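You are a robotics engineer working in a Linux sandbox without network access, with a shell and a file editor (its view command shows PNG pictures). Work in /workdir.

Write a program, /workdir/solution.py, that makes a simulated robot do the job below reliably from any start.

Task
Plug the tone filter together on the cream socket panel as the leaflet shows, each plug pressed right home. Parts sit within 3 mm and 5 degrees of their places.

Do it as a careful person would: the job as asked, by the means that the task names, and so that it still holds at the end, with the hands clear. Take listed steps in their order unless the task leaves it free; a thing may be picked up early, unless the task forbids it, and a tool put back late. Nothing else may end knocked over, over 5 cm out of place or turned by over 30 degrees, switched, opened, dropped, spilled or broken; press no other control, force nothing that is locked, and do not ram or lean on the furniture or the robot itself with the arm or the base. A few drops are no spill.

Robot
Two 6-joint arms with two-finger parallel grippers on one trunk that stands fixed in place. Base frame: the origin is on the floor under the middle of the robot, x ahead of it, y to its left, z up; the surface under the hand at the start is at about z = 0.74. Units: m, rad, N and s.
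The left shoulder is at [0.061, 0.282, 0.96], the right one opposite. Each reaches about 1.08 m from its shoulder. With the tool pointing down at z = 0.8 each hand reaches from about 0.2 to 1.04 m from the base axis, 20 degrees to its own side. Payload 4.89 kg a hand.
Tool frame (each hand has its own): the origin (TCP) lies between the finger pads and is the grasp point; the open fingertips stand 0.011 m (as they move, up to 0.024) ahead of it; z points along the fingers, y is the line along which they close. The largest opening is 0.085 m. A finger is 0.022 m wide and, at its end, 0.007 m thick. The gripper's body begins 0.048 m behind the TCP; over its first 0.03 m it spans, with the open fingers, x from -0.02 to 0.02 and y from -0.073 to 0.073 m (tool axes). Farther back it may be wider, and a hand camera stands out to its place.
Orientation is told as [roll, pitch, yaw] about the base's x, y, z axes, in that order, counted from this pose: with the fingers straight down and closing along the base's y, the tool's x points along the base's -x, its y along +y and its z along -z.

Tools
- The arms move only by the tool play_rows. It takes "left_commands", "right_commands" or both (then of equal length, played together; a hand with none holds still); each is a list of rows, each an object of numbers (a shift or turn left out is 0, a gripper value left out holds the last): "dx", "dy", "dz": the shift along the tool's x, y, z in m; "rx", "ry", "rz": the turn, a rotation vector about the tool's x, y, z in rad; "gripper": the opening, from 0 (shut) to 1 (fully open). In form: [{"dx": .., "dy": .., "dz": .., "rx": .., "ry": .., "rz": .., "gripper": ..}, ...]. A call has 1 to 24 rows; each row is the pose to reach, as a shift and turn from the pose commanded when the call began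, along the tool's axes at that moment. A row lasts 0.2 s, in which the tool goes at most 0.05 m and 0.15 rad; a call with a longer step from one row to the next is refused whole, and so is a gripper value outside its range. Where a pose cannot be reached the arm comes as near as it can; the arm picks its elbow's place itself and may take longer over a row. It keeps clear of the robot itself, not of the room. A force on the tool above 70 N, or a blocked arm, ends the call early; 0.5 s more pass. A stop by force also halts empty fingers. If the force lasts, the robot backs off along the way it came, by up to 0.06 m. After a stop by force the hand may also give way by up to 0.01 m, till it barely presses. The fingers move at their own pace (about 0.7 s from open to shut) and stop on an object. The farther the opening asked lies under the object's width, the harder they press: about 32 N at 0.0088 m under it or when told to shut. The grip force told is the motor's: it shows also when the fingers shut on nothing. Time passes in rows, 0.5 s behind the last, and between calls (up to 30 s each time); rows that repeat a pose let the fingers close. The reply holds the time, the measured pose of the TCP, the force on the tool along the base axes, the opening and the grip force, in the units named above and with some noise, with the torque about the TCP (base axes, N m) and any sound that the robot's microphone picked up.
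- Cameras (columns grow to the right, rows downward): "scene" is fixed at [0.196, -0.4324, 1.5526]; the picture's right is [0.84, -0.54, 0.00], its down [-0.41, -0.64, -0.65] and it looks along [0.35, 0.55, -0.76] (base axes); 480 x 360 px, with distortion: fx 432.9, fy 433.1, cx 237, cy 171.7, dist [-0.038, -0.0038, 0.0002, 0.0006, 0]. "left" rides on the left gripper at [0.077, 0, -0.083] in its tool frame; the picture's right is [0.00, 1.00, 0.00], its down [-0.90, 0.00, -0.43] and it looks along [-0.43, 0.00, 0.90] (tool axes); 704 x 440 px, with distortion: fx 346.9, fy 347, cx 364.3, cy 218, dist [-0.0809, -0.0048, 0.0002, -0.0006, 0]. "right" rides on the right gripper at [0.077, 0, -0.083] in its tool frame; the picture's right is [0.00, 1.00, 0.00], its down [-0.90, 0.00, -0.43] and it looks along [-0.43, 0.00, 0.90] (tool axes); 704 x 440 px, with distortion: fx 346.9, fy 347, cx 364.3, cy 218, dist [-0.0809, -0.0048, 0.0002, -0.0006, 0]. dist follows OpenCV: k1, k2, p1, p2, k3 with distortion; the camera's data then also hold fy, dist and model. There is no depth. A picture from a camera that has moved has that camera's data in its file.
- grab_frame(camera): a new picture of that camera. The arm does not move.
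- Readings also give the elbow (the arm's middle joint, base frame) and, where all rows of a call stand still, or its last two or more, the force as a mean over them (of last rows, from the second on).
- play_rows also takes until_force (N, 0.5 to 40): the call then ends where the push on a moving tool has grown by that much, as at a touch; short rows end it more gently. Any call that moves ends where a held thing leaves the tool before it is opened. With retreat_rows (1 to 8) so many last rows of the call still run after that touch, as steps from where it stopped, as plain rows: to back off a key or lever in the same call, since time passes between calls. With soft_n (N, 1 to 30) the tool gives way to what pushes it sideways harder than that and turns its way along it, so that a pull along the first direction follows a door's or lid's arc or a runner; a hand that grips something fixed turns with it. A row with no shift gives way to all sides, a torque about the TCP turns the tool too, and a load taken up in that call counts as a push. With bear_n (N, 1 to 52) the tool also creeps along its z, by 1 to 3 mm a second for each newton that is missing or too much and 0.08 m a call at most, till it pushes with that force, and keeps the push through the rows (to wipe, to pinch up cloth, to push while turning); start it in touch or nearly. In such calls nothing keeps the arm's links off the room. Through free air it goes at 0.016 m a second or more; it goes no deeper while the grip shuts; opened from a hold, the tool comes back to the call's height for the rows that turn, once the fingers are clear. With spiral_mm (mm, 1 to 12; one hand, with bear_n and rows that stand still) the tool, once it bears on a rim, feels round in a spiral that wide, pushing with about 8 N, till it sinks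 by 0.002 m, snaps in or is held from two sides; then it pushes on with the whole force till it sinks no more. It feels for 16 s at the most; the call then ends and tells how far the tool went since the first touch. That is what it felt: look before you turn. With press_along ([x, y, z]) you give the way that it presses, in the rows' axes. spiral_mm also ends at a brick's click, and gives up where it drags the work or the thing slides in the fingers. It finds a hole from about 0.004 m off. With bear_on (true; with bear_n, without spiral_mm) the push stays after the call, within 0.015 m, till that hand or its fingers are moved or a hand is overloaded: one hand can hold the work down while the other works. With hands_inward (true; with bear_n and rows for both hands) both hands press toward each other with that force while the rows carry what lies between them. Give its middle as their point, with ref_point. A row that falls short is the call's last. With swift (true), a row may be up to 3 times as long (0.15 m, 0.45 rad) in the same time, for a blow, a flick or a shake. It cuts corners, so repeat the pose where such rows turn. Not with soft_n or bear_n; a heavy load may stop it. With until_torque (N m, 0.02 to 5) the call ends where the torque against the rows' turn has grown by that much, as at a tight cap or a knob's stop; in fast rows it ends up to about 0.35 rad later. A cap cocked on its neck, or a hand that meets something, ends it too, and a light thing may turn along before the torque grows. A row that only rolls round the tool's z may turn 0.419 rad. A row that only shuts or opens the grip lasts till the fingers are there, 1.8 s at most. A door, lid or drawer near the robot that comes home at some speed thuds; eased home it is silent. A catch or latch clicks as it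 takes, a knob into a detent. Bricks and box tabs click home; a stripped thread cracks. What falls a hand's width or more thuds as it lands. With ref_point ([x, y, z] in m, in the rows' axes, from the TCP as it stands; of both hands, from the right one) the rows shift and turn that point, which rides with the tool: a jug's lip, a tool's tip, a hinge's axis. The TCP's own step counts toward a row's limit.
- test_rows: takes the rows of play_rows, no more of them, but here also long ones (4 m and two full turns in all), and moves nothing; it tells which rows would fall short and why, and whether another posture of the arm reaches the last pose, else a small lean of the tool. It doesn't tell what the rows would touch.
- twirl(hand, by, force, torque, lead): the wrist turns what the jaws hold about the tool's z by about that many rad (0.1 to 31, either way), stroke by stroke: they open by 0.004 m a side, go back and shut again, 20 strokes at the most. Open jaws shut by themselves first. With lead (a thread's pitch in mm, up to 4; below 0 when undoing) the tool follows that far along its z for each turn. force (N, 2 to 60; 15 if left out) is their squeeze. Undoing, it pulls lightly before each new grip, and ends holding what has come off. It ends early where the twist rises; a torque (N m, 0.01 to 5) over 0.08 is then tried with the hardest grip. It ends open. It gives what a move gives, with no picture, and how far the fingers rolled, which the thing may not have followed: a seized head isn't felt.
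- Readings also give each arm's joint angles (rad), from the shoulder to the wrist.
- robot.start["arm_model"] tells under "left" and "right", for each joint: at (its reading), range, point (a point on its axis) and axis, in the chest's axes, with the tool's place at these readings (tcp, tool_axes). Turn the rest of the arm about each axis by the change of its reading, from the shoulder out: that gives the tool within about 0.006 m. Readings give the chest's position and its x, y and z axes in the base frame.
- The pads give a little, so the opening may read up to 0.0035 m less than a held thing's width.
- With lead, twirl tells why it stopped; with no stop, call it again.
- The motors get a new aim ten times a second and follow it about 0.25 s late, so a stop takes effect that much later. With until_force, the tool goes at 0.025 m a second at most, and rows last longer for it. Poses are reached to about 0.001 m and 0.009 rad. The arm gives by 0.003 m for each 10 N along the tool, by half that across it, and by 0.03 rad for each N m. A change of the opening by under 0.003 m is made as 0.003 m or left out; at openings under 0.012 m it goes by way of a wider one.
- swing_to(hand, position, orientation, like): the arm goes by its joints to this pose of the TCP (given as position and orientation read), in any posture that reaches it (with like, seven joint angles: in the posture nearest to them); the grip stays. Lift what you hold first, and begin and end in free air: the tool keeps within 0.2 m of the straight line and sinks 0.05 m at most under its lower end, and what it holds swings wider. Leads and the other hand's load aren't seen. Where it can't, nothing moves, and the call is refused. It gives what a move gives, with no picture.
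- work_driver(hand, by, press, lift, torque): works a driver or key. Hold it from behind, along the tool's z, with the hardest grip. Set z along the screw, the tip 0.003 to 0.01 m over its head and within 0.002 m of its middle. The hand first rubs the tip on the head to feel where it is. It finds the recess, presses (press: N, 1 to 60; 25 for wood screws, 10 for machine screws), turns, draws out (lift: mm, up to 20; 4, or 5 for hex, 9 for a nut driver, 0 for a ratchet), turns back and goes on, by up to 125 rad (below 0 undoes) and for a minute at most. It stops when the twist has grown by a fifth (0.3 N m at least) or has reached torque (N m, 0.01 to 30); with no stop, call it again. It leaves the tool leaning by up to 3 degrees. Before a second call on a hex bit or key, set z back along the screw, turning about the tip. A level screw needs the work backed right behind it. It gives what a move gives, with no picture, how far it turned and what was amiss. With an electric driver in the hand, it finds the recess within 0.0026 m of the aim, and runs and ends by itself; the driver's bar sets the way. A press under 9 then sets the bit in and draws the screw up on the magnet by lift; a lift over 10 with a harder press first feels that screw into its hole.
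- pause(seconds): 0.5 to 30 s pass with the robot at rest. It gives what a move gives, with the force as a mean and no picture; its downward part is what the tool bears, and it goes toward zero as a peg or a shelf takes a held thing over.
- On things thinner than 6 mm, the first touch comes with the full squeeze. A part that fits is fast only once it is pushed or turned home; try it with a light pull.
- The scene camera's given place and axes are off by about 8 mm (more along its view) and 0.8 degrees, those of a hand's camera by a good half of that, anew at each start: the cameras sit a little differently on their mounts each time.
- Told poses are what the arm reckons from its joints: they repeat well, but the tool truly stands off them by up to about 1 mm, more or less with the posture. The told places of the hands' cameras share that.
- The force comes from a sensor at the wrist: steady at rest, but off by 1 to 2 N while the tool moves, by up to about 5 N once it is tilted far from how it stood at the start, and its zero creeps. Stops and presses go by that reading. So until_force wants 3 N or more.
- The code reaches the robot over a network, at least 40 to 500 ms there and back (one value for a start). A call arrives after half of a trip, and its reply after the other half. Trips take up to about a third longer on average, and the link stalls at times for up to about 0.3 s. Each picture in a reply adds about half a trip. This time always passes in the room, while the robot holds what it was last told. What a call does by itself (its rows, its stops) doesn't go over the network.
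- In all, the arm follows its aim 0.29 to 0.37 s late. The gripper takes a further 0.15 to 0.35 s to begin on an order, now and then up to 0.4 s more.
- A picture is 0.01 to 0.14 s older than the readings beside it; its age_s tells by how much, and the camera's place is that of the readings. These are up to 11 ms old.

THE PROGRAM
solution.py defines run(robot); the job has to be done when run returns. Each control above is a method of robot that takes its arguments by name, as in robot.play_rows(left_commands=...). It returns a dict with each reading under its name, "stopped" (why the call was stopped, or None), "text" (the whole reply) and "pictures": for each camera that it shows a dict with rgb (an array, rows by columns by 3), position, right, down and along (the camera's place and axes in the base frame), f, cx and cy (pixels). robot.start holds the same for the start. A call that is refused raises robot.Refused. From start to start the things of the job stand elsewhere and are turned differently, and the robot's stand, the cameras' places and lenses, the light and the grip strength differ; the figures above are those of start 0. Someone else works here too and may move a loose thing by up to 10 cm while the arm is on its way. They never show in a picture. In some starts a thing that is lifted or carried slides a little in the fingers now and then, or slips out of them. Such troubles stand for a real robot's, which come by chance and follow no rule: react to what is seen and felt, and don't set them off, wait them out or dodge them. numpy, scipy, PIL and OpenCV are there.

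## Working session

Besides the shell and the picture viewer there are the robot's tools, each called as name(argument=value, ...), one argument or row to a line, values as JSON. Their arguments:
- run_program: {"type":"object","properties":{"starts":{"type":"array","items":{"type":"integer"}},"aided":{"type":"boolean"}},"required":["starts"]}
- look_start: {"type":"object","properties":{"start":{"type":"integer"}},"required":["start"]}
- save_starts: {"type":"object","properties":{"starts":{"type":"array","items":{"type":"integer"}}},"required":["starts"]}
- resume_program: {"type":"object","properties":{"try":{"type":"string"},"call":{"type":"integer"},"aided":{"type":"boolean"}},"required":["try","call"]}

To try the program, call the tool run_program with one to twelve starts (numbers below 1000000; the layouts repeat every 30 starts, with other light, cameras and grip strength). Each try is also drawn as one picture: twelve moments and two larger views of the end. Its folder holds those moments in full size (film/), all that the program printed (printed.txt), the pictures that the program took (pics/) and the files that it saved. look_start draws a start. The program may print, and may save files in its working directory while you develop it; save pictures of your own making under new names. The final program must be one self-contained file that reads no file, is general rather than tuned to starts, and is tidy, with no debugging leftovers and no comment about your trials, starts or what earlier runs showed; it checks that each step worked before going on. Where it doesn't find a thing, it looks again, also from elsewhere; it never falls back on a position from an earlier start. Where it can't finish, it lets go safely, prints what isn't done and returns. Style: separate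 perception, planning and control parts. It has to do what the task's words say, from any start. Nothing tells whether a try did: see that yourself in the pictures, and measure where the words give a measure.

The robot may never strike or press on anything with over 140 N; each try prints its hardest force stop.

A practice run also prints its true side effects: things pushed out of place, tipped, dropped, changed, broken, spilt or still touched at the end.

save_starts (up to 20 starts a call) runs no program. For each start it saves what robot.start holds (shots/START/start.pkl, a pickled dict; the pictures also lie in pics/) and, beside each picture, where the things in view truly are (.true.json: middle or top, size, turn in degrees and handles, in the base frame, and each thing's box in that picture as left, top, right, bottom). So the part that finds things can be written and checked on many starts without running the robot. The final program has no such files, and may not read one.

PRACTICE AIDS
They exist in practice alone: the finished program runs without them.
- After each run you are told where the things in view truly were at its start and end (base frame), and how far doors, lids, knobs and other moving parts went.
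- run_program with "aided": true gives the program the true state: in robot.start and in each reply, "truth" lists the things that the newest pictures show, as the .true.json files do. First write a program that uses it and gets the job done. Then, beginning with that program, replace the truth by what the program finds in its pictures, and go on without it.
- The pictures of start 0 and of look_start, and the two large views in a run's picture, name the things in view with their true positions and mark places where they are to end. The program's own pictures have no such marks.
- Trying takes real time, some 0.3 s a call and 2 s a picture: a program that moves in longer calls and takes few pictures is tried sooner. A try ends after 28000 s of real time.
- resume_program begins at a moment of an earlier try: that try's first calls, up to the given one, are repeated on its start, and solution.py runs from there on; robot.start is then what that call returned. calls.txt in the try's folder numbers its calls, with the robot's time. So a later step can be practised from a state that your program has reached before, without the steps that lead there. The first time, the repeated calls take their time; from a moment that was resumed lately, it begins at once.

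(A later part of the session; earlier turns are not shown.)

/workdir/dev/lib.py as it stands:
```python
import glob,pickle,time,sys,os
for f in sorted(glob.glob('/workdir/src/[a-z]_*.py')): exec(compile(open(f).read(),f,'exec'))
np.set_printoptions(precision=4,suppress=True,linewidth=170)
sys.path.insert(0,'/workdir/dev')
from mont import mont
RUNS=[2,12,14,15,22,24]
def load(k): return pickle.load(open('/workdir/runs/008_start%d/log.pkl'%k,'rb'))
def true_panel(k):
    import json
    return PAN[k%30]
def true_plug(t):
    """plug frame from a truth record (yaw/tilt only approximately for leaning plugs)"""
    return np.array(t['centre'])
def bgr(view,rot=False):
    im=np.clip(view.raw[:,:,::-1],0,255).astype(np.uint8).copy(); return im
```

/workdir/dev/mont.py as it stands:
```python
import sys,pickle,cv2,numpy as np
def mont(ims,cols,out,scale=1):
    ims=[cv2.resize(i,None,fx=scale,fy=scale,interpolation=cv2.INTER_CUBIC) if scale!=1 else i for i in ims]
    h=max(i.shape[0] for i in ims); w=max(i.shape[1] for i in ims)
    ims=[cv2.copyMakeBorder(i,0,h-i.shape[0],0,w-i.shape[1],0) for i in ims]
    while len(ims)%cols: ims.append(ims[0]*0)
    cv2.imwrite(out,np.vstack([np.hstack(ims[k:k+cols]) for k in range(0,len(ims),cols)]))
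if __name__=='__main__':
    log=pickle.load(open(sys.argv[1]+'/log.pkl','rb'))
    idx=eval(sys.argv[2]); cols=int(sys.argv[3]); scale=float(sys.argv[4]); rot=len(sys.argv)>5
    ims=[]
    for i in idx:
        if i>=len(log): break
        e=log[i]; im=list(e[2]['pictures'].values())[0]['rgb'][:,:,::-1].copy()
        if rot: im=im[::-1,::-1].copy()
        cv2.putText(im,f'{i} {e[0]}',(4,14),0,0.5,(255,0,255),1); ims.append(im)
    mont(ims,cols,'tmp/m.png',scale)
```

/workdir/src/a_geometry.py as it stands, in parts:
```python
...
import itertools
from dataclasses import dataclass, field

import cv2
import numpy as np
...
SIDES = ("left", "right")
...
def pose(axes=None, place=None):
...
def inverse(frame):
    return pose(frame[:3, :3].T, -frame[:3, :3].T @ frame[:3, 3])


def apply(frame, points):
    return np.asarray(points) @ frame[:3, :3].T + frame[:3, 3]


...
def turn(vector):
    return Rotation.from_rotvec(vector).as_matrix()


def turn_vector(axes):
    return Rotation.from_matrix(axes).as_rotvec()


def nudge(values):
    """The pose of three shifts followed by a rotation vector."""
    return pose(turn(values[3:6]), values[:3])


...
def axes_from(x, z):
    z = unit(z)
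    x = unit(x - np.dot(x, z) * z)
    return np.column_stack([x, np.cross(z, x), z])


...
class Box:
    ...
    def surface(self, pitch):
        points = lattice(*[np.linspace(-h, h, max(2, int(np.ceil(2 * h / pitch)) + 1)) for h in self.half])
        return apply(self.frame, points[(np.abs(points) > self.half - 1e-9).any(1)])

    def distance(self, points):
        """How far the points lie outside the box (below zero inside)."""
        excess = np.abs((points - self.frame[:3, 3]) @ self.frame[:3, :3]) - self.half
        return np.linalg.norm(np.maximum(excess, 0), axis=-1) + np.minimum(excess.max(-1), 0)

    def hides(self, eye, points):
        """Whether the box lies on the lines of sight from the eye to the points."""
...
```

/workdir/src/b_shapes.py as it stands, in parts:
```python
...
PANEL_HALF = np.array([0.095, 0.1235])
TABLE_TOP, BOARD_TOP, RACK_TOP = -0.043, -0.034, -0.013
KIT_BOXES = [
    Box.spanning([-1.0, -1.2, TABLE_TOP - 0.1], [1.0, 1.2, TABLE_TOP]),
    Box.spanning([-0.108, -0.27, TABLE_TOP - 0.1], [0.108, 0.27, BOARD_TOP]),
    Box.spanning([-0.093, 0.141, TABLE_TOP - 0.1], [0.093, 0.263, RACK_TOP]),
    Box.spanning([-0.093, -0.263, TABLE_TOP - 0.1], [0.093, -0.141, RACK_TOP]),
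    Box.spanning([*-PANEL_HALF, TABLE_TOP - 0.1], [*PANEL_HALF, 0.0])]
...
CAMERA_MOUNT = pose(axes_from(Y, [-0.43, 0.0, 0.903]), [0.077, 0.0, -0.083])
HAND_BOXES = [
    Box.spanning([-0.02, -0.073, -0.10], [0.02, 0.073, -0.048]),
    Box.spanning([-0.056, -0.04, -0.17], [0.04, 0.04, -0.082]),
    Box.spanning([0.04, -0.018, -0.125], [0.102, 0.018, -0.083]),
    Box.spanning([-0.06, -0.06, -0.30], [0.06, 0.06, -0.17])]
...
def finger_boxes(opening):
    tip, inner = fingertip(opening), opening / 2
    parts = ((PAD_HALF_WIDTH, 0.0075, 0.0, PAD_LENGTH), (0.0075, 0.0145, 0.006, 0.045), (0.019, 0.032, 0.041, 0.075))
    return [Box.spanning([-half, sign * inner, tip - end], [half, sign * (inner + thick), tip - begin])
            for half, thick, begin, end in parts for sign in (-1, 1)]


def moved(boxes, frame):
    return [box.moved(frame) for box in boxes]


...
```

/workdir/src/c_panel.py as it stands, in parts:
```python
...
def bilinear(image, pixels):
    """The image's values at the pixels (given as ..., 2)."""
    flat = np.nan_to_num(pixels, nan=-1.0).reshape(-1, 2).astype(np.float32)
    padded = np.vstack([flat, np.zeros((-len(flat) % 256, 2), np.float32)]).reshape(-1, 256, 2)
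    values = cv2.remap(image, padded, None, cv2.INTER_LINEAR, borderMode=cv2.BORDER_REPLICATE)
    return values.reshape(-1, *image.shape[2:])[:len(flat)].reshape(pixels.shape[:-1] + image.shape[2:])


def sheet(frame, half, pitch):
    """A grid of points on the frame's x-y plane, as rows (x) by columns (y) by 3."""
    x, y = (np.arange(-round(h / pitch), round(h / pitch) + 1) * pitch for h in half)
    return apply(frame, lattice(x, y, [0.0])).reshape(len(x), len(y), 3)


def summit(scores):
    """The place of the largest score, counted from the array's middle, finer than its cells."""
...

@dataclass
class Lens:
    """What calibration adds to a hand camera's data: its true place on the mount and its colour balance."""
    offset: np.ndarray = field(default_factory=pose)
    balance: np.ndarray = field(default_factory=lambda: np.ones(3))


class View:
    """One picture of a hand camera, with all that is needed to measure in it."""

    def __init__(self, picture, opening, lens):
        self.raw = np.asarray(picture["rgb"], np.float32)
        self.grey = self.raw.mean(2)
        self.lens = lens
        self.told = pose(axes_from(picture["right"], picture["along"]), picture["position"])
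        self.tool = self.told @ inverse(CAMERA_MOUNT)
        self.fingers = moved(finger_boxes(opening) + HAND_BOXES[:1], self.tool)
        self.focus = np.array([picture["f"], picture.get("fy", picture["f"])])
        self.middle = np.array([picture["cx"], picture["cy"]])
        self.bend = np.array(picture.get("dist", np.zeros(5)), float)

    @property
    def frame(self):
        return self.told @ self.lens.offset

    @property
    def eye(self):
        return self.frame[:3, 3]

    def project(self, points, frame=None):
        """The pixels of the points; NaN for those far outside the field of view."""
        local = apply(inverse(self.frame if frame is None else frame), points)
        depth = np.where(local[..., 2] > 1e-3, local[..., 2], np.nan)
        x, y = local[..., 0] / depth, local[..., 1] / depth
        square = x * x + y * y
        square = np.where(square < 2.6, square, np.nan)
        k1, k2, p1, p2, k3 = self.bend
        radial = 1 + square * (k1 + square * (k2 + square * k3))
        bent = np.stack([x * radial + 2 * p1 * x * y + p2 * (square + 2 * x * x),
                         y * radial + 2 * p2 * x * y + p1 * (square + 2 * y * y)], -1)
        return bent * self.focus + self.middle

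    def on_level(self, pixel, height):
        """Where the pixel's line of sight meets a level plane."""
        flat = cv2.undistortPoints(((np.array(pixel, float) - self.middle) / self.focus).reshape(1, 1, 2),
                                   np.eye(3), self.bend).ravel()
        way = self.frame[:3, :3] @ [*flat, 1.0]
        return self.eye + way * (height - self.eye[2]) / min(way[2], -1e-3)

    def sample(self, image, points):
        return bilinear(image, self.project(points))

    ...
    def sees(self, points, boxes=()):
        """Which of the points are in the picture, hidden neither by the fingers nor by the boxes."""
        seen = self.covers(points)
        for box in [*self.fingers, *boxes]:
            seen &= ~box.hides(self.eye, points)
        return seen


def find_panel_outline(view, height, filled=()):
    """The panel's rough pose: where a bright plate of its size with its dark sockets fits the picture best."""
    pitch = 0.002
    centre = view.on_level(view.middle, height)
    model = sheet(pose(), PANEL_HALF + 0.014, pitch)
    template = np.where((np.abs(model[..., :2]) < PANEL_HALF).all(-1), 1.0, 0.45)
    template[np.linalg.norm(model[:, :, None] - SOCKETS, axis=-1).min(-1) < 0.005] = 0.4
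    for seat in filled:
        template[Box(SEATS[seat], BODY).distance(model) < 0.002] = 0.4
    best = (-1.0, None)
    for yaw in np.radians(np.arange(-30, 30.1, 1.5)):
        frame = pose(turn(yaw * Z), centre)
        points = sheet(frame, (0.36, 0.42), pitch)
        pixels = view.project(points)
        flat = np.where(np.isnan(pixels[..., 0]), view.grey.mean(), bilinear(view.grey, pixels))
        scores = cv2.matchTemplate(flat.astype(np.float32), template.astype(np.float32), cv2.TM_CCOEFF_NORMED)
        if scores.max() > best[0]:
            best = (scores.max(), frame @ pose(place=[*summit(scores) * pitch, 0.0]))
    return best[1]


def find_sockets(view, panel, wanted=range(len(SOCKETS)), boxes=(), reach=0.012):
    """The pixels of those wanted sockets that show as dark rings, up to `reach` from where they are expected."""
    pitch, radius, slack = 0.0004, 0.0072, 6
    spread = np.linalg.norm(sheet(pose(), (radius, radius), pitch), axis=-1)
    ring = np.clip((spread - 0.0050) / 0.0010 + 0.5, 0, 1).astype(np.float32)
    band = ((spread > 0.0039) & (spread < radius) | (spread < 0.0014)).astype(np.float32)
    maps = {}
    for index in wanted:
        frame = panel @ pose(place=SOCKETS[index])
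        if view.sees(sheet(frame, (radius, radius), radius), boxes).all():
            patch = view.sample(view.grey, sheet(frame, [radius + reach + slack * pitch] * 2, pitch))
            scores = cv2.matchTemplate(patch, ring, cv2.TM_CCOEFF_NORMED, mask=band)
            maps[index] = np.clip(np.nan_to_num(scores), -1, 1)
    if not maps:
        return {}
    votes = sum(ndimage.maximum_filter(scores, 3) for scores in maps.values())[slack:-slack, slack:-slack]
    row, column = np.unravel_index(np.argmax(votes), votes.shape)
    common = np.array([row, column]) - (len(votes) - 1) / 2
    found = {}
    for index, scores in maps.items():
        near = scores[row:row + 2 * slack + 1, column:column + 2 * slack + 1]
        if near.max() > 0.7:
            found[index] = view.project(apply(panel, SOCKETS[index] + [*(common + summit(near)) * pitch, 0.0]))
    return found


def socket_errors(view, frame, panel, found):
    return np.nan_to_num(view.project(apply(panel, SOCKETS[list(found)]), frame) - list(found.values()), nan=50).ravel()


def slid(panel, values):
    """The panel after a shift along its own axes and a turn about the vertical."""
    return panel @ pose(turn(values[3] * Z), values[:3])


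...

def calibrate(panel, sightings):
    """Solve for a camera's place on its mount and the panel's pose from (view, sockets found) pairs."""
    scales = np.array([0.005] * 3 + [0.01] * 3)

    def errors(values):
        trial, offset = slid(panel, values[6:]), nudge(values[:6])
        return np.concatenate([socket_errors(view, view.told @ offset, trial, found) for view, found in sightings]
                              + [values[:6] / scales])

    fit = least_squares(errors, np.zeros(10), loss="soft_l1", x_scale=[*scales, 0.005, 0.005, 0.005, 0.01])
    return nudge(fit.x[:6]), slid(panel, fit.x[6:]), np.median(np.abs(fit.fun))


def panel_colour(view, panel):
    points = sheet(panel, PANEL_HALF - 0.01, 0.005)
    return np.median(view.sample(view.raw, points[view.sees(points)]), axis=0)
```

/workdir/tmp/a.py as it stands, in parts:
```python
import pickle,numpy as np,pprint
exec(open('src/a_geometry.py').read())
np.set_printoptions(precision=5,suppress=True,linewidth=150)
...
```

```bash
cd /workdir; cat > tmp/t2.py <<'E'
exec(open('dev/lib.py').read())
log=load(24); lens={s:Lens() for s in SIDES}
V=[(tag,side,View(r['pictures'][side],rep[side+'_gripper_width'],lens[side]),r) for tag,side,r,rep in log]
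P=find_panel_outline(V[0][2],0.783)
ims=[]
for i in (0,2,4,5):
    v=V[i][2]; im=bgr(v)
    for p in v.project(apply(P,SOCKETS)):
        if np.isfinite(p).all(): cv2.circle(im,tuple(np.round(p).astype(int)),1,(0,0,255),-1)
    for b in v.fingers:
        q=v.project(b.surface(0.004))
        for p in q[np.isfinite(q).all(1)]: cv2.circle(im,tuple(np.round(p).astype(int)),0,(0,255,0),-1)
    ims.append(im[::-1,::-1].copy())
mont(ims,2,'tmp/m.png')
E
python3 tmp/t2.py
```

```text
(no output)
```

View /workdir/tmp/m.png

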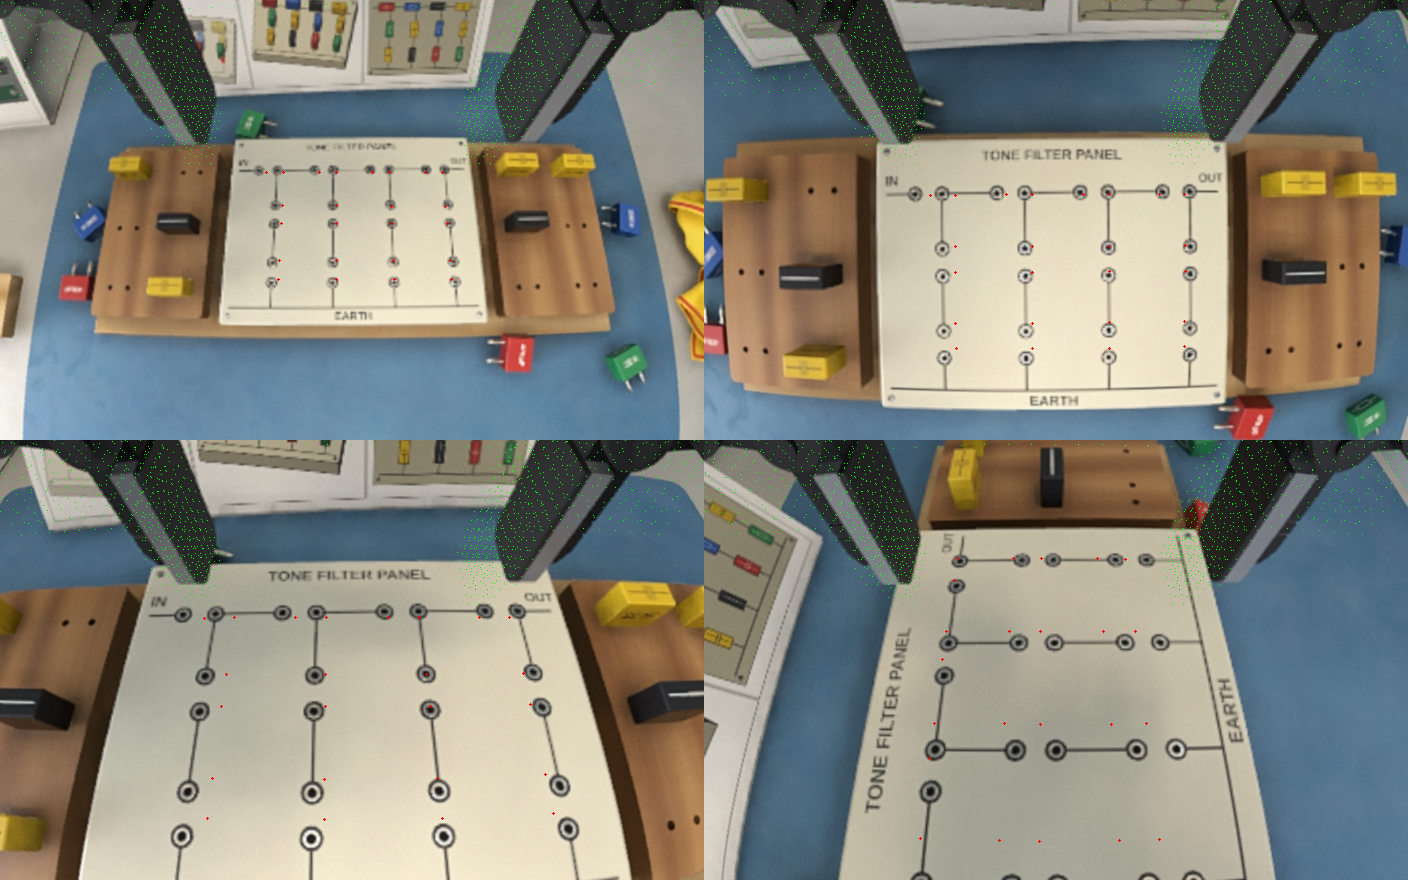

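```bash
cd /workdir; python3 - <<'E'
s=open('src/c_panel.py').read()
a=s.index('def find_panel_outline'); b=s.index('def find_sockets')
s=s[:a]+'''def find_panel_outline(view, height, filled=(), scales=(1.0,)):
    """The panel's rough pose: where a bright plate of its shape with its dark sockets fits the picture best."""
    pitch = 0.002
    model = sheet(pose(), PANEL_HALF + 0.014, pitch)
    template = np.where((np.abs(model[..., :2]) < PANEL_HALF).all(-1), 1.0, 0.45).astype(np.float32)
    template[np.linalg.norm(model[:, :, None] - SOCKETS, axis=-1).min(-1) < 0.005] = 0.4
    for seat in filled:
        template[Box(SEATS[seat], BODY).distance(model) < 0.002] = 0.4
    centre = view.on_level(view.middle, height)
    best = (-1.0, None)
    for yaw in np.radians(np.arange(-30, 30.1, 1.5)):
        frame = pose(turn(yaw * Z), centre)
        pixels = view.project(sheet(frame, (0.32, 0.38), pitch))
        flat = np.where(np.isnan(pixels[..., 0]), view.grey.mean(), bilinear(view.grey, pixels)).astype(np.float32)
        for scale in scales:
            scaled = cv2.resize(template, None, fx=scale, fy=scale)
            scores = cv2.matchTemplate(flat, scaled, cv2.TM_CCOEFF_NORMED)
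            if scores.max() > best[0]:
                seen = apply(frame, [*summit(scores) * pitch, 0.0])
                best = (scores.max(), pose(frame[:3, :3], view.eye + (seen - view.eye) / scale))
    return best[1]


'''+s[b:]
a=s.index('def calibrate'); b=s.index('def panel_colour')
s=s[:a]+'''def calibrate(panel, height, sightings):
    """Solve for a camera's place on its mount and the panel's pose from (view, sockets found) pairs."""
    spreads = np.array([0.01, 0.01, 0.02, 0.02, 0.02, 0.02])

    def errors(values):
        trial, offset = slid(panel, values[6:]), nudge(values[:6])
        return np.concatenate([socket_errors(view, view.told @ offset, trial, found) for view, found in sightings]
                              + [values[:6] / spreads, [(trial[2, 3] - height) / 0.005]])

    fit = least_squares(errors, np.zeros(10), loss="soft_l1", x_scale=0.01)
    return nudge(fit.x[:6]), slid(panel, fit.x[6:]), np.median(np.abs(fit.fun))


'''+s[b:]
open('src/c_panel.py','w').write(s)
E
cat >> dev/lib.py <<'E'
def calibrated(k,verbose=False):
    log=load(k); lens={s:Lens() for s in SIDES}; panels={}
    V=[(tag,side,View(r['pictures'][side],rep[side+'_gripper_width'],lens[side]),r) for tag,side,r,rep in log]
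    for s in SIDES:
        vs=[v for tag,sd,v,r in V if tag in('cal','lookout') and sd==s]
        t=time.time(); P=find_panel_outline(vs[0],0.783,scales=np.arange(0.88,1.125,0.02)); t=time.time()-t
        S=[]
        for v in vs:
            S.append((v,find_sockets(v,P))); lens[s].offset,P,e=calibrate(P,0.783,S)
        n1=[len(x[1]) for x in S]
        S=[(v,find_sockets(v,P,reach=0.002)) for v in vs]; lens[s].offset,P,e=calibrate(P,0.783,S); off=lens[s].offset
        panels[s]=P
        c=np.median([panel_colour(v,P) for v in vs],0); lens[s].balance=np.array([1.0,0.92,0.78])/c*c[0]
        if verbose: print(k,s,round(t,1),n1,[len(x[1]) for x in S],'off',(off[:3,3]*1000).round(1),np.degrees(turn_vector(off[:3,:3])).round(2),'panel',P[:3,3],round(np.degrees(np.arctan2(P[1,0],P[0,0])),2),round(e,2))
    return V,panels
def cached(k):
    fn='/workdir/tmp/cal%d.pkl'%k
    if not os.path.exists(fn):
        V,panels=calibrated(k); pickle.dump(({s:[(v.lens.offset,v.lens.balance) for t,sd,v,r in V if sd==s][0] for s in SIDES},panels),open(fn,'wb'))
    d,panels=pickle.load(open(fn,'rb')); lens={s:Lens(*d[s]) for s in SIDES}
    return [(tag,side,View(r['pictures'][side],rep[side+'_gripper_width'],lens[side]),r) for tag,side,r,rep in load(k)],panels
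E
cat > tmp/t1.py <<'E'
exec(open('dev/lib.py').read())
for k in RUNS: calibrated(k,True)
E
python3 tmp/t1.py
```

```text
2 left 1.3 [24, 18, 24, 24, 23, 23] [24, 18, 24, 24, 23, 23] off [ 1.2 -0.9 -8.6] [ 0.05 -0.13 -0.08] panel [ 0.6364 -0.0042  0.7838] 0.13 0.18
2 right 1.4 [19, 20, 20, 14, 14] [19, 20, 20, 14, 14] off [-1.  -3.3  5.7] [-0.16  0.41  0.13] panel [ 0.6347 -0.0051  0.7822] -0.03 0.18
12 left 1.4 [23, 24, 24, 24, 18, 23] [23, 24, 24, 24, 18, 23] off [-1.  -0.6  5. ] [-0.28  0.06 -0.44] panel [ 0.5851 -0.0535  0.7837] 0.11 0.12
12 right 1.3 [20, 19, 20, 15, 14] [20, 19, 20, 14, 14] off [-5.5  2.6 -1.2] [ 0.02  0.63 -0.03] panel [ 0.5851 -0.0543  0.7826] 0.25 0.14
14 left 1.2 [23, 23, 24, 24, 18, 23] [23, 23, 24, 24, 18, 23] off [-3.  -0.1 -3.1] [-0.4   0.33 -0.42] panel [ 0.6344 -0.0561  0.7828] 0.26 0.13
14 right 1.2 [19, 19, 20, 14, 15] [19, 20, 20, 14, 15] off [1.8 0.6 9. ] [-0.34  0.07 -0.02] panel [ 0.6338 -0.0548  0.7832] 0.04 0.15
15 left 1.2 [22, 24, 24, 24, 18, 23] [20, 24, 24, 24, 18, 23] off [-2.8 -1.5  4.5] [ 0.31  0.23 -0.27] panel [0.5842 0.0455 0.7831] 0.3 0.2
15 right 1.2 [20, 18, 20, 14, 14] [20, 18, 20, 14, 14] off [-0.  -0.9  5.6] [-0.12  0.12  0.15] panel [0.5858 0.0444 0.7819] -0.25 0.12
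22 left 1.2 [20, 24, 24, 20, 22, 23] [20, 24, 24, 20, 17, 23] off [ 4.   3.6 -6.3] [-0.01  0.17 -0.15] panel [ 0.6849 -0.1048  0.7834] 0.1 0.18
22 right 1.1 [24, 24, 24, 18, 16] [24, 24, 24, 18, 16] off [-3.7  0.1  0.6] [-0.01  0.07  0.35] panel [ 0.6886 -0.1052  0.7831] -0.83 0.15
24 left 1.1 [24, 24, 24, 24, 18, 23] [24, 24, 24, 24, 18, 23] off [ 4.2 -1.3 17.6] [0.04 0.53 0.23] panel [ 0.6342 -0.0051  0.7835] 0.19 0.17
24 right 1.1 [19, 20, 20, 15, 14] [19, 20, 20, 14, 14] off [-3.2 -1.  -0.2] [-0.08  0.17 -0.9 ] panel [ 0.6355 -0.005   0.7832] 0.37 0.12
```

```bash
cd /workdir; python3 - <<'E'
s=open('src/c_panel.py').read()
a=s.index('@dataclass\nclass Lens'); b=s.index('    def project')
s=s[:a]+'''@dataclass
class Calibration:
    """What is known of one arm: where it reckons the world to be, how its camera sits and how it tints."""
    world: np.ndarray
    offset: np.ndarray = field(default_factory=pose)
    balance: np.ndarray = field(default_factory=lambda: np.ones(3))


class View:
    """One picture of a hand camera, with all that is needed to measure in it, in the world's frame."""

    def __init__(self, picture, opening, calibration):
        self.raw = np.asarray(picture["rgb"], np.float32)
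        self.grey = self.raw.mean(2)
        self.opening = opening
        self.calibration = calibration
        self.told = pose(axes_from(picture["right"], picture["along"]), picture["position"])
        self.focus = np.array([picture["f"], picture.get("fy", picture["f"])])
        self.middle = np.array([picture["cx"], picture["cy"]])
        self.bend = np.array(picture.get("dist", np.zeros(5)), float)

    @property
    def frame(self):
        return inverse(self.calibration.world) @ self.told @ self.calibration.offset

    @property
    def tool(self):
        return inverse(self.calibration.world) @ self.told @ inverse(CAMERA_MOUNT)

    @property
    def eye(self):
        return self.frame[:3, 3]

    @cached_property
    def rgb(self):
        return (self.raw * self.calibration.balance).astype(np.float32)

'''+s[b:]
s=s.replace('''for box in [*self.fingers, *boxes]:
            seen &= ~box.hides(self.eye, points)''','''eye = self.eye
        for box in [*moved(finger_boxes(self.opening) + HAND_BOXES[:1], self.tool), *boxes]:
            seen &= ~box.hides(eye, points)''')
s=s.replace("def find_panel_outline(view, height, filled=(), scales=(1.0,)):","def find_panel_outline(view, filled=(), scales=(1.0,)):").replace("view.on_level(view.middle, height)","view.on_level(view.middle, 0.0)")
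a=s.index('def calibrate')
s=s[:a]+'''def calibrate(calibration, sightings):
    """Fit the calibration to (view, sockets found) pairs; the panel is the world's frame. Gives the pixel error."""
    spreads = np.array([0.01, 0.01, 0.02, 0.02, 0.02, 0.02])

    def errors(values):
        world, offset = slid(calibration.world, values[6:]), nudge(values[:6])
        return np.concatenate([socket_errors(view, view.told @ offset, world, found) for view, found in sightings]
                              + [values[:6] / spreads, [(world[2, 3] - TABLE_HEIGHT + TABLE_TOP) / 0.005]])

    fit = least_squares(errors, np.zeros(10), loss="soft_l1", x_scale=0.01)
    calibration.world, calibration.offset = slid(calibration.world, fit.x[6:]), nudge(fit.x[:6])
    return np.median(np.abs(fit.fun))


def balance_colours(calibration, views):
    """Set the colour balance so that the panel comes out cream."""
    points = sheet(pose(), PANEL_HALF - 0.01, 0.005)
    seen = np.median(np.vstack([view.sample(view.raw, points[view.sees(points)]) for view in views]), axis=0)
    calibration.balance = CREAM * seen[0] / seen

'''
open('src/c_panel.py','w').write(s)
s=open('src/a_geometry.py').read()
s=s.replace("from dataclasses import dataclass, field\n","from dataclasses import dataclass, field\nfrom functools import cached_property\n")
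open('src/a_geometry.py','w').write(s)
s=open('src/b_shapes.py').read()
s=s.replace("TABLE_TOP, BOARD_TOP","CREAM = np.array([1.0, 0.92, 0.78])\nTABLE_HEIGHT = 0.74\nTABLE_TOP, BOARD_TOP")
open('src/b_shapes.py','w').write(s)
s=open('dev/lib.py').read()
s=s[:s.index('def calibrated')]+'''def calibrated(k,verbose=False):
    log=load(k); cal={s:Calibration(pose(place=[0.65,0,0.783])) for s in SIDES}
    V=[(tag,side,View(r['pictures'][side],rep[side+'_gripper_width'],cal[side]),r) for tag,side,r,rep in log]
    for s in SIDES:
        vs=[v for tag,sd,v,r in V if tag in('cal','lookout') and sd==s]
        cal[s].world=cal[s].world@find_panel_outline(vs[0],scales=np.arange(0.88,1.125,0.02))
        S=[]
        for v in vs:
            S.append((v,find_sockets(v,pose()))); e=calibrate(cal[s],S)
        S=[(v,find_sockets(v,pose(),reach=0.002)) for v in vs]; e=calibrate(cal[s],S); off=cal[s].offset; P=cal[s].world
        balance_colours(cal[s],vs)
        if verbose: print(k,s,[len(x[1]) for x in S],'off',(off[:3,3]*1000).round(1),np.degrees(turn_vector(off[:3,:3])).round(2),'panel',P[:3,3],round(np.degrees(np.arctan2(P[1,0],P[0,0])),2),round(e,2),cal[s].balance)
    return cal
def cached(k):
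    fn='/workdir/tmp/cal%d.pkl'%k
    if not os.path.exists(fn): pickle.dump({s:(c.world,c.offset,c.balance) for s,c in calibrated(k,True).items()},open(fn,'wb'))
    cal={s:Calibration(*v) for s,v in pickle.load(open(fn,'rb')).items()}
    return [(tag,side,View(r['pictures'][side],rep[side+'_gripper_width'],cal[side]),r) for tag,side,r,rep in load(k)],cal
'''
open('dev/lib.py','w').write(s)
E
cat > tmp/t3.py <<'E'
exec(open('dev/lib.py').read())
S={}
for k in RUNS:
    V,cal=cached(k)
    for tag,side,v,r in V:
        if tag.split()[0] not in('survey','close','lookout','pre','cal'): continue
        W=inverse(cal[side].world)
        sm=cv2.GaussianBlur(v.rgb,(0,0),0.8)
        for t in r['truth']:
            if 'plug' in t['name'] and 'board' not in t['name']:
                c=apply(W,t['centre'])
                if t['tilt']:
                    a=np.radians(t['yaw']+90); c=c-0.008*np.array([np.cos(a),np.sin(a),0])
                else: c=c+[0,0,0.008]
                pts=c+np.random.uniform(-1,1,(30,3))*0.006
                ok=v.sees(pts,KIT_BOXES)
                if ok.all(): S.setdefault(t['name'].split()[0],[]).append(v.sample(sm,pts))
            if 'duster' in t['name']:
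                pts=apply(W,t['centre'])+np.random.uniform(-1,1,(30,3))*[0.04,0.02,0]; S.setdefault('duster',[]).append(v.sample(sm,pts[v.sees(pts)]).reshape(-1,3) if v.sees(pts).any() else np.zeros((0,3)))
        for name,lo,hi in [('mat',[-0.28,-0.33,TABLE_TOP],[0.17,0.33,TABLE_TOP]),('rack',[-0.09,0.195,RACK_TOP+1e-4],[0.09,0.21,RACK_TOP+1e-4]),('board',[-0.107,-0.25,BOARD_TOP+1e-4],[-0.098,0.25,BOARD_TOP+1e-4]),('panel',[-0.09,-0.12,1e-4],[0.09,0.12,1e-4])]:
            pts=np.random.uniform(lo,hi,(150,3))+[0,0,1e-4]; pts=pts[v.sees(pts,KIT_BOXES)]
            if len(pts): S.setdefault(name,[]).append(v.sample(sm,pts))
im=np.full((520,1100,3),255,np.uint8)
cols=dict(mat=(200,200,0),rack=(30,80,140),board=(100,160,200),panel=(170,170,170),duster=(255,0,255),red=(0,0,255),yellow=(0,200,230),green=(0,170,0),blue=(255,0,0),black=(0,0,0))
for n in cols:
    a=np.vstack(S[n]).astype(np.float32); hsv=cv2.cvtColor(a[None]/255,cv2.COLOR_RGB2HSV)[0]
    h=(hsv[:,0]+60)%360-60
    print(n,len(a),'h',np.percentile(h,[2,10,50,90,98]).round(),'s',np.percentile(hsv[:,1],[2,10,50,90,98]).round(2),'v',np.percentile(hsv[:,2],[2,10,50,90,98]).round(2))
    for hh,ss in list(zip(h,hsv[:,1]))[::max(1,len(h)//5000)]: im[int(510-ss*500),int((hh+60)*3)]=cols[n]
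for hh in range(-60,300,20): cv2.putText(im,str(hh),(int((hh+60)*3),518),0,0.35,(0,0,0))
cv2.imwrite('tmp/m.png',im)
E
python3 tmp/t3.py
```

```text
2 left [24, 18, 24, 24, 23, 23] off [ 1.2 -0.9 -8.6] [ 0.05 -0.13 -0.08] panel [ 0.6364 -0.0042  0.7838] 0.13 0.18 [1.     1.003  0.9656]
2 right [19, 20, 20, 14, 14] off [-1.  -3.3  5.7] [-0.16  0.41  0.13] panel [ 0.6347 -0.0051  0.7822] -0.03 0.18 [1.     0.9859 0.9699]
12 left [23, 24, 24, 24, 18, 23] off [-1.  -0.6  5. ] [-0.28  0.06 -0.44] panel [ 0.5851 -0.0535  0.7837] 0.11 0.12 [1.     1.0359 1.0551]
12 right [20, 19, 20, 14, 14] off [-5.5  2.6 -1.2] [ 0.02  0.63 -0.03] panel [ 0.5851 -0.0543  0.7826] 0.25 0.14 [1.     0.9805 0.9678]
14 left [23, 23, 24, 24, 18, 23] off [-3.  -0.1 -3.1] [-0.4   0.33 -0.42] panel [ 0.6344 -0.0561  0.7828] 0.26 0.13 [1.     1.0421 1.1342]
14 right [19, 20, 20, 14, 15] off [1.8 0.6 9. ] [-0.34  0.07 -0.02] panel [ 0.6338 -0.0548  0.7832] 0.04 0.15 [1.     1.0408 1.1172]
15 left [20, 24, 24, 24, 18, 23] off [-2.8 -1.5  4.5] [ 0.31  0.23 -0.27] panel [0.5842 0.0455 0.7831] 0.3 0.2 [1.     1.0215 1.0117]
15 right [20, 18, 20, 14, 14] off [-0.  -0.9  5.6] [-0.12  0.12  0.15] panel [0.5858 0.0444 0.7819] -0.25 0.12 [1.     1.0106 1.0214]
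22 left [20, 24, 24, 20, 17, 23] off [ 4.   3.6 -6.3] [-0.01  0.17 -0.15] panel [ 0.6849 -0.1048  0.7834] 0.1 0.18 [1.     1.014  1.0517]
22 right [24, 24, 24, 18, 16] off [-3.7  0.1  0.6] [-0.01  0.07  0.35] panel [ 0.6886 -0.1052  0.7831] -0.83 0.15 [1.     0.9396 0.9235]
24 left [24, 24, 24, 24, 18, 23] off [ 4.2 -1.3 17.6] [0.04 0.53 0.23] panel [ 0.6342 -0.0051  0.7835] 0.19 0.17 [1.     0.9566 0.9121]
24 right [19, 20, 20, 14, 14] off [-3.2 -1.  -0.2] [-0.08  0.17 -0.9 ] panel [ 0.6355 -0.005   0.7832] 0.37 0.12 [1.     0.9689 0.95  ]
mat 6350 h [ 41. 201. 204. 206. 208.] s [0.17 0.29 0.35 0.4  0.62] v [0.25 0.34 0.49 0.64 0.72]
rack 18086 h [23. 25. 27. 29. 46.] s [0.2  0.47 0.55 0.59 0.7 ] v [0.27 0.42 0.59 0.8  0.95]
board 9597 h [29. 30. 32. 33. 34.] s [0.27 0.43 0.5  0.54 0.56] v [0.41 0.47 0.63 0.79 0.88]
panel 19240 h [34. 37. 39. 45. 68.] s [0.1  0.16 0.22 0.24 0.26] v [0.37 0.62 0.85 0.99 1.01]
duster 1165 h [23. 39. 42. 44. 45.] s [0.76 0.8  0.84 0.89 0.93] v [0.34 0.49 0.71 0.92 0.99]
red 4620 h [ 2.  4.  5. 11. 14.] s [0.27 0.35 0.63 0.74 0.77] v [0.32 0.5  0.72 0.92 0.99]
yellow 12930 h [39. 41. 43. 45. 48.] s [0.61 0.71 0.8  0.9  0.93] v [0.37 0.47 0.69 0.93 1.  ]
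green 5130 h [ 70.  96. 129. 136. 148.] s [0.16 0.2  0.45 0.55 0.6 ] v [0.22 0.3  0.46 0.65 0.77]
blue 4800 h [ 23. 219. 222. 235. 268.] s [0.04 0.1  0.46 0.63 0.66] v [0.28 0.35 0.53 0.7  0.8 ]
black 7710 h [ 7. 18. 26. 36. 48.] s [0.04 0.08 0.16 0.5  0.58] v [0.08 0.11 0.17 0.4  0.62]
```

View /workdir/tmp/m.png

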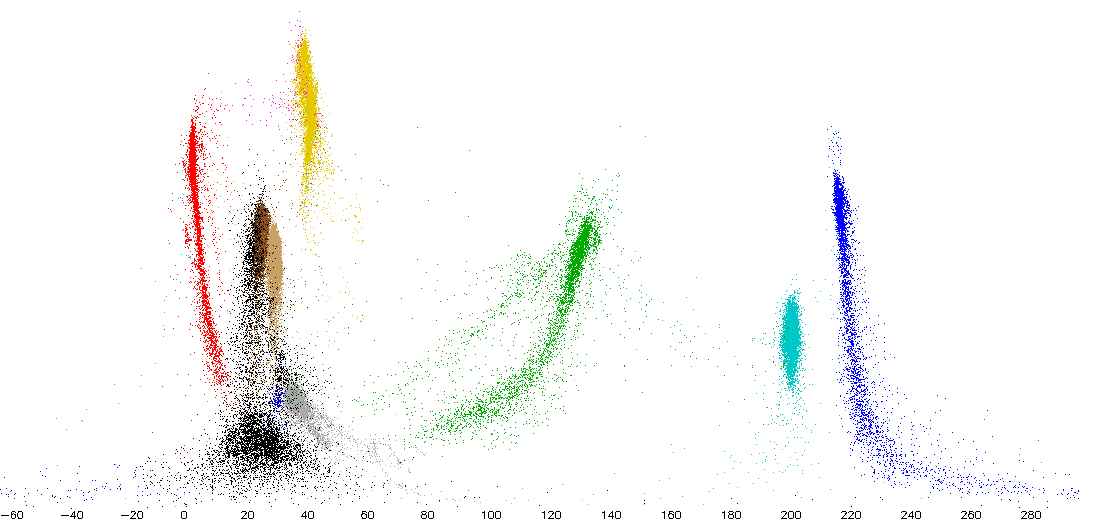

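```bash
cd /workdir; sed -i 's/CREAM = np.array(\[1.0, 0.92, 0.78\])/CREAM = np.array([1.0, 0.98, 0.89])/' src/b_shapes.py; rm tmp/cal*.pkl; python3 tmp/t3.py | tail -10; python3 - <<'E'
import json,numpy as np
for k in range(30):
    T={}
    for cam in ('scene','left','right'):
        d=json.load(open(f'/workdir/shots/{k}/pics/000_{cam}.true.json'))
        for t in (d['things'] if isinstance(d,dict) else d): T[(t['name'],tuple(t['centre']))]=t
    T=list(T.values())
    b=[t for t in T if t['name']=='black link plug']; o=np.array([b[0]['centre'][0],np.mean([t['centre'][1] for t in b])]) if len(b)==2 else None
    if o is None: print(k,'?'); continue
    print(k,o.round(3),' | '.join('%s %d %d z%d y%d t%d'%(t['name'][0],*((np.array(t['centre'][:2])-o)*1000),t['centre'][2]*1000-740,t['yaw'],t['tilt']) for t in T if 'plug' in t['name'] and t['tilt']))
E
```

```text
mat 6271 h [ 47. 206. 207. 209. 210.] s [0.24 0.38 0.43 0.47 0.63] v [0.28 0.39 0.56 0.72 0.81]
rack 18112 h [ 22.  26.  29.  31. 126.] s [0.11 0.4  0.49 0.53 0.66] v [0.26 0.42 0.59 0.8  0.95]
board 9613 h [31. 32. 34. 36. 37.] s [0.18 0.35 0.43 0.48 0.5 ] v [0.41 0.48 0.63 0.79 0.89]
panel 19387 h [ 41.  45.  50.  83. 155.] s [0.04 0.07 0.11 0.13 0.16] v [0.36 0.62 0.85 1.   1.08]
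duster 1168 h [28. 42. 45. 47. 49.] s [0.73 0.77 0.82 0.87 0.92] v [0.35 0.5  0.72 0.91 0.99]
red 4590 h [-2.  1.  3.  5.  9.] s [0.16 0.25 0.58 0.7  0.74] v [0.31 0.5  0.72 0.92 0.99]
yellow 12870 h [42. 44. 47. 48. 52.] s [0.56 0.67 0.77 0.88 0.92] v [0.37 0.47 0.69 0.93 1.  ]
green 5160 h [ 96. 126. 139. 144. 154.] s [0.13 0.19 0.48 0.58 0.61] v [0.23 0.32 0.49 0.69 0.81]
blue 4860 h [ 36. 220. 221. 225. 231.] s [0.08 0.17 0.52 0.68 0.7 ] v [0.3  0.39 0.6  0.8  0.91]
black 7680 h [-42.  -2.  29. 234. 281.] s [0.01 0.02 0.07 0.43 0.52] v [0.08 0.11 0.18 0.41 0.65]
0 [ 0.585 -0.005] r -111 307 z8 y-33 t90 | g 121 199 z13 y-2 t90 | y 48 305 z8 y-22 t90 | r -140 -146 z8 y95 t90 | g -111 -253 z17 y91 t90
1 [ 0.685 -0.005] r -116 244 z10 y-89 t96 | b 25 285 z13 y-90 t90 | g 136 196 z8 y93 t90 | b 31 -295 z8 y-114 t90 | r -137 -159 z8 y83 t90 | g -34 -307 z8 y141 t90
2 [ 0.635 -0.005] r -114 303 z8 y160 t90 | b 7 286 z13 y91 t90 | g 126 217 z12 y177 t90 | y 64 286 z10 y166 t95 | y 24 -301 z8 y-139 t90 | g -152 -244 z8 y-116 t90
3 [0.635 0.045] g 115 190 z10 y95 t96 | y 31 297 z8 y-155 t90 | r -115 -158 z10 y-95 t96
4 [ 0.635 -0.005] r -87 298 z8 y-52 t90 | g 119 170 z14 y9 t93 | b -47 -306 z8 y154 t90 | r -143 -155 z8 y169 t90 | g -130 -250 z8 y-146 t90
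5 [ 0.585 -0.055] g 160 154 z8 y-5 t90 | b 35 -284 z10 y-11 t95 | g -38 -303 z8 y179 t90
6 [0.585 0.045] r -152 261 z8 y-180 t90 | b -2 293 z8 y95 t90 | g -53 -311 z8 y-141 t90
7 [0.585 0.045] r -132 228 z8 y-126 t90 | b 36 -285 z10 y-142 t95 | g -28 -325 z8 y117 t90
8 [ 0.635 -0.005] r -56 287 z12 y-112 t90 | b 36 294 z8 y68 t90 | g 161 145 z8 y-162 t90 | y 122 299 z8 y-16 t90 | b -8 -309 z8 y-163 t90 | r -139 -132 z8 y156 t90 | g -140 -245 z8 y74 t90
9 [0.735 0.045] b -22 290 z8 y117 t90 | g 122 204 z13 y28 t90 | b -35 -298 z8 y176 t90 | r -134 -158 z8 y-45 t90 | g -118 -236 z14 y-1 t90
10 [0.585 0.045] r -144 254 z8 y54 t90 | b 16 303 z8 y-38 t90 | b 0 -295 z8 y-176 t90 | y 42 -291 z8 y81 t90 | r -132 -160 z8 y-21 t90 | g -71 -289 z8 y-76 t90
11 [ 0.585 -0.005] g 149 130 z8 y-135 t90 | r -138 -112 z8 y179 t90 | g -124 -250 z10 y-49 t95
12 [ 0.585 -0.055] r -122 242 z13 y-1 t90 | y 53 284 z10 y-174 t95 | b -6 -287 z12 y-73 t90 | y 35 -285 z13 y55 t93 | r -159 -130 z8 y-78 t90 | g -160 -228 z8 y85 t90
13 [0.635 0.045] b 10 283 z14 y-127 t98 | g 161 132 z8 y-130 t90 | y 52 -298 z8 y-117 t90 | g -125 -245 z12 y9 t88
14 [ 0.635 -0.055] r -150 230 z8 y137 t90 | b -24 294 z8 y132 t90 | b -35 -379 z8 y119 t90 | r -144 -111 z8 y-37 t90 | g -143 -280 z8 y-154 t90
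15 [0.585 0.045] b -12 299 z8 y96 t90 | g 151 172 z8 y-74 t90 | b -22 -301 z8 y-142 t90 | r -133 -131 z8 y-46 t90 | g -94 -298 z21 y9 t180
16 [ 0.685 -0.105] r -75 292 z8 y77 t90 | b 4 321 z8 y32 t90 | g 144 183 z8 y-58 t90 | y 31 -293 z8 y-6 t90 | r -156 -114 z8 y-31 t90
17 [ 0.585 -0.055] r -132 258 z8 y153 t90 | b 21 288 z12 y-114 t90 | b -11 -302 z8 y-26 t90 | g -75 -300 z8 y122 t90
18 [ 0.585 -0.105] r -148 252 z8 y141 t90 | g -103 -305 z8 y158 t90
19 [0.685 0.045] r -122 243 z13 y-8 t90 | b 1 300 z8 y125 t90 | g 127 168 z8 y155 t90 | y 49 296 z8 y75 t90 | g -32 -288 z8 y-92 t90
20 [ 0.585 -0.055] r -104 306 z8 y-5 t90 | b 0 298 z8 y-39 t90 | g -142 -256 z8 y-70 t90
21 [0.735 0.045] g 154 124 z8 y-106 t90 | y 39 -294 z8 y-84 t90 | g -134 -249 z8 y-40 t90
22 [ 0.685 -0.105] r -92 288 z10 y124 t94 | b -26 301 z8 y-1 t90 | g 123 206 z13 y-180 t90 | y 39 -288 z12 y69 t90 | r -135 -141 z8 y100 t90 | g -97 -287 z12 y-91 t90
23 [ 0.735 -0.105] r -147 245 z8 y180 t90 | g 124 172 z13 y1 t90 | y 31 300 z8 y65 t90 | y 25 -299 z8 y172 t90 | g -67 -285 z13 y-64 t94
24 [ 0.635 -0.005] r -53 297 z8 y-90 t90 | b 17 298 z8 y-47 t90 | g 129 108 z8 y164 t90 | b 14 -305 z8 y-12 t90 | r -123 -152 z13 y-4 t90 | g -148 -286 z8 y111 t90
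25 [0.635 0.045] r -109 317 z8 y147 t90 | b 4 298 z8 y30 t90 | r -156 -101 z8 y-38 t90
26 [0.735 0.045] g 132 94 z8 y-167 t90 | r -141 -87 z8 y11 t90 | g -121 -253 z13 y-7 t90
27 [ 0.585 -0.055] r -79 315 z8 y-95 t90 | b 19 308 z8 y-95 t90 | g 126 209 z8 y19 t90 | y 107 278 z10 y142 t95 | r -149 -106 z8 y-57 t90
28 [ 0.735 -0.055] r -111 322 z8 y-67 t90 | b 12 325 z8 y-67 t90 | y 113 245 z10 y92 t96 | r -154 -130 z8 y-74 t90 | g -119 -257 z13 y-179 t90
29 [0.735 0.045] r -138 271 z8 y178 t90 | b 10 -286 z10 y-47 t95 | y 78 -293 z8 y106 t90 | g -48 -304 z8 y170 t90
```

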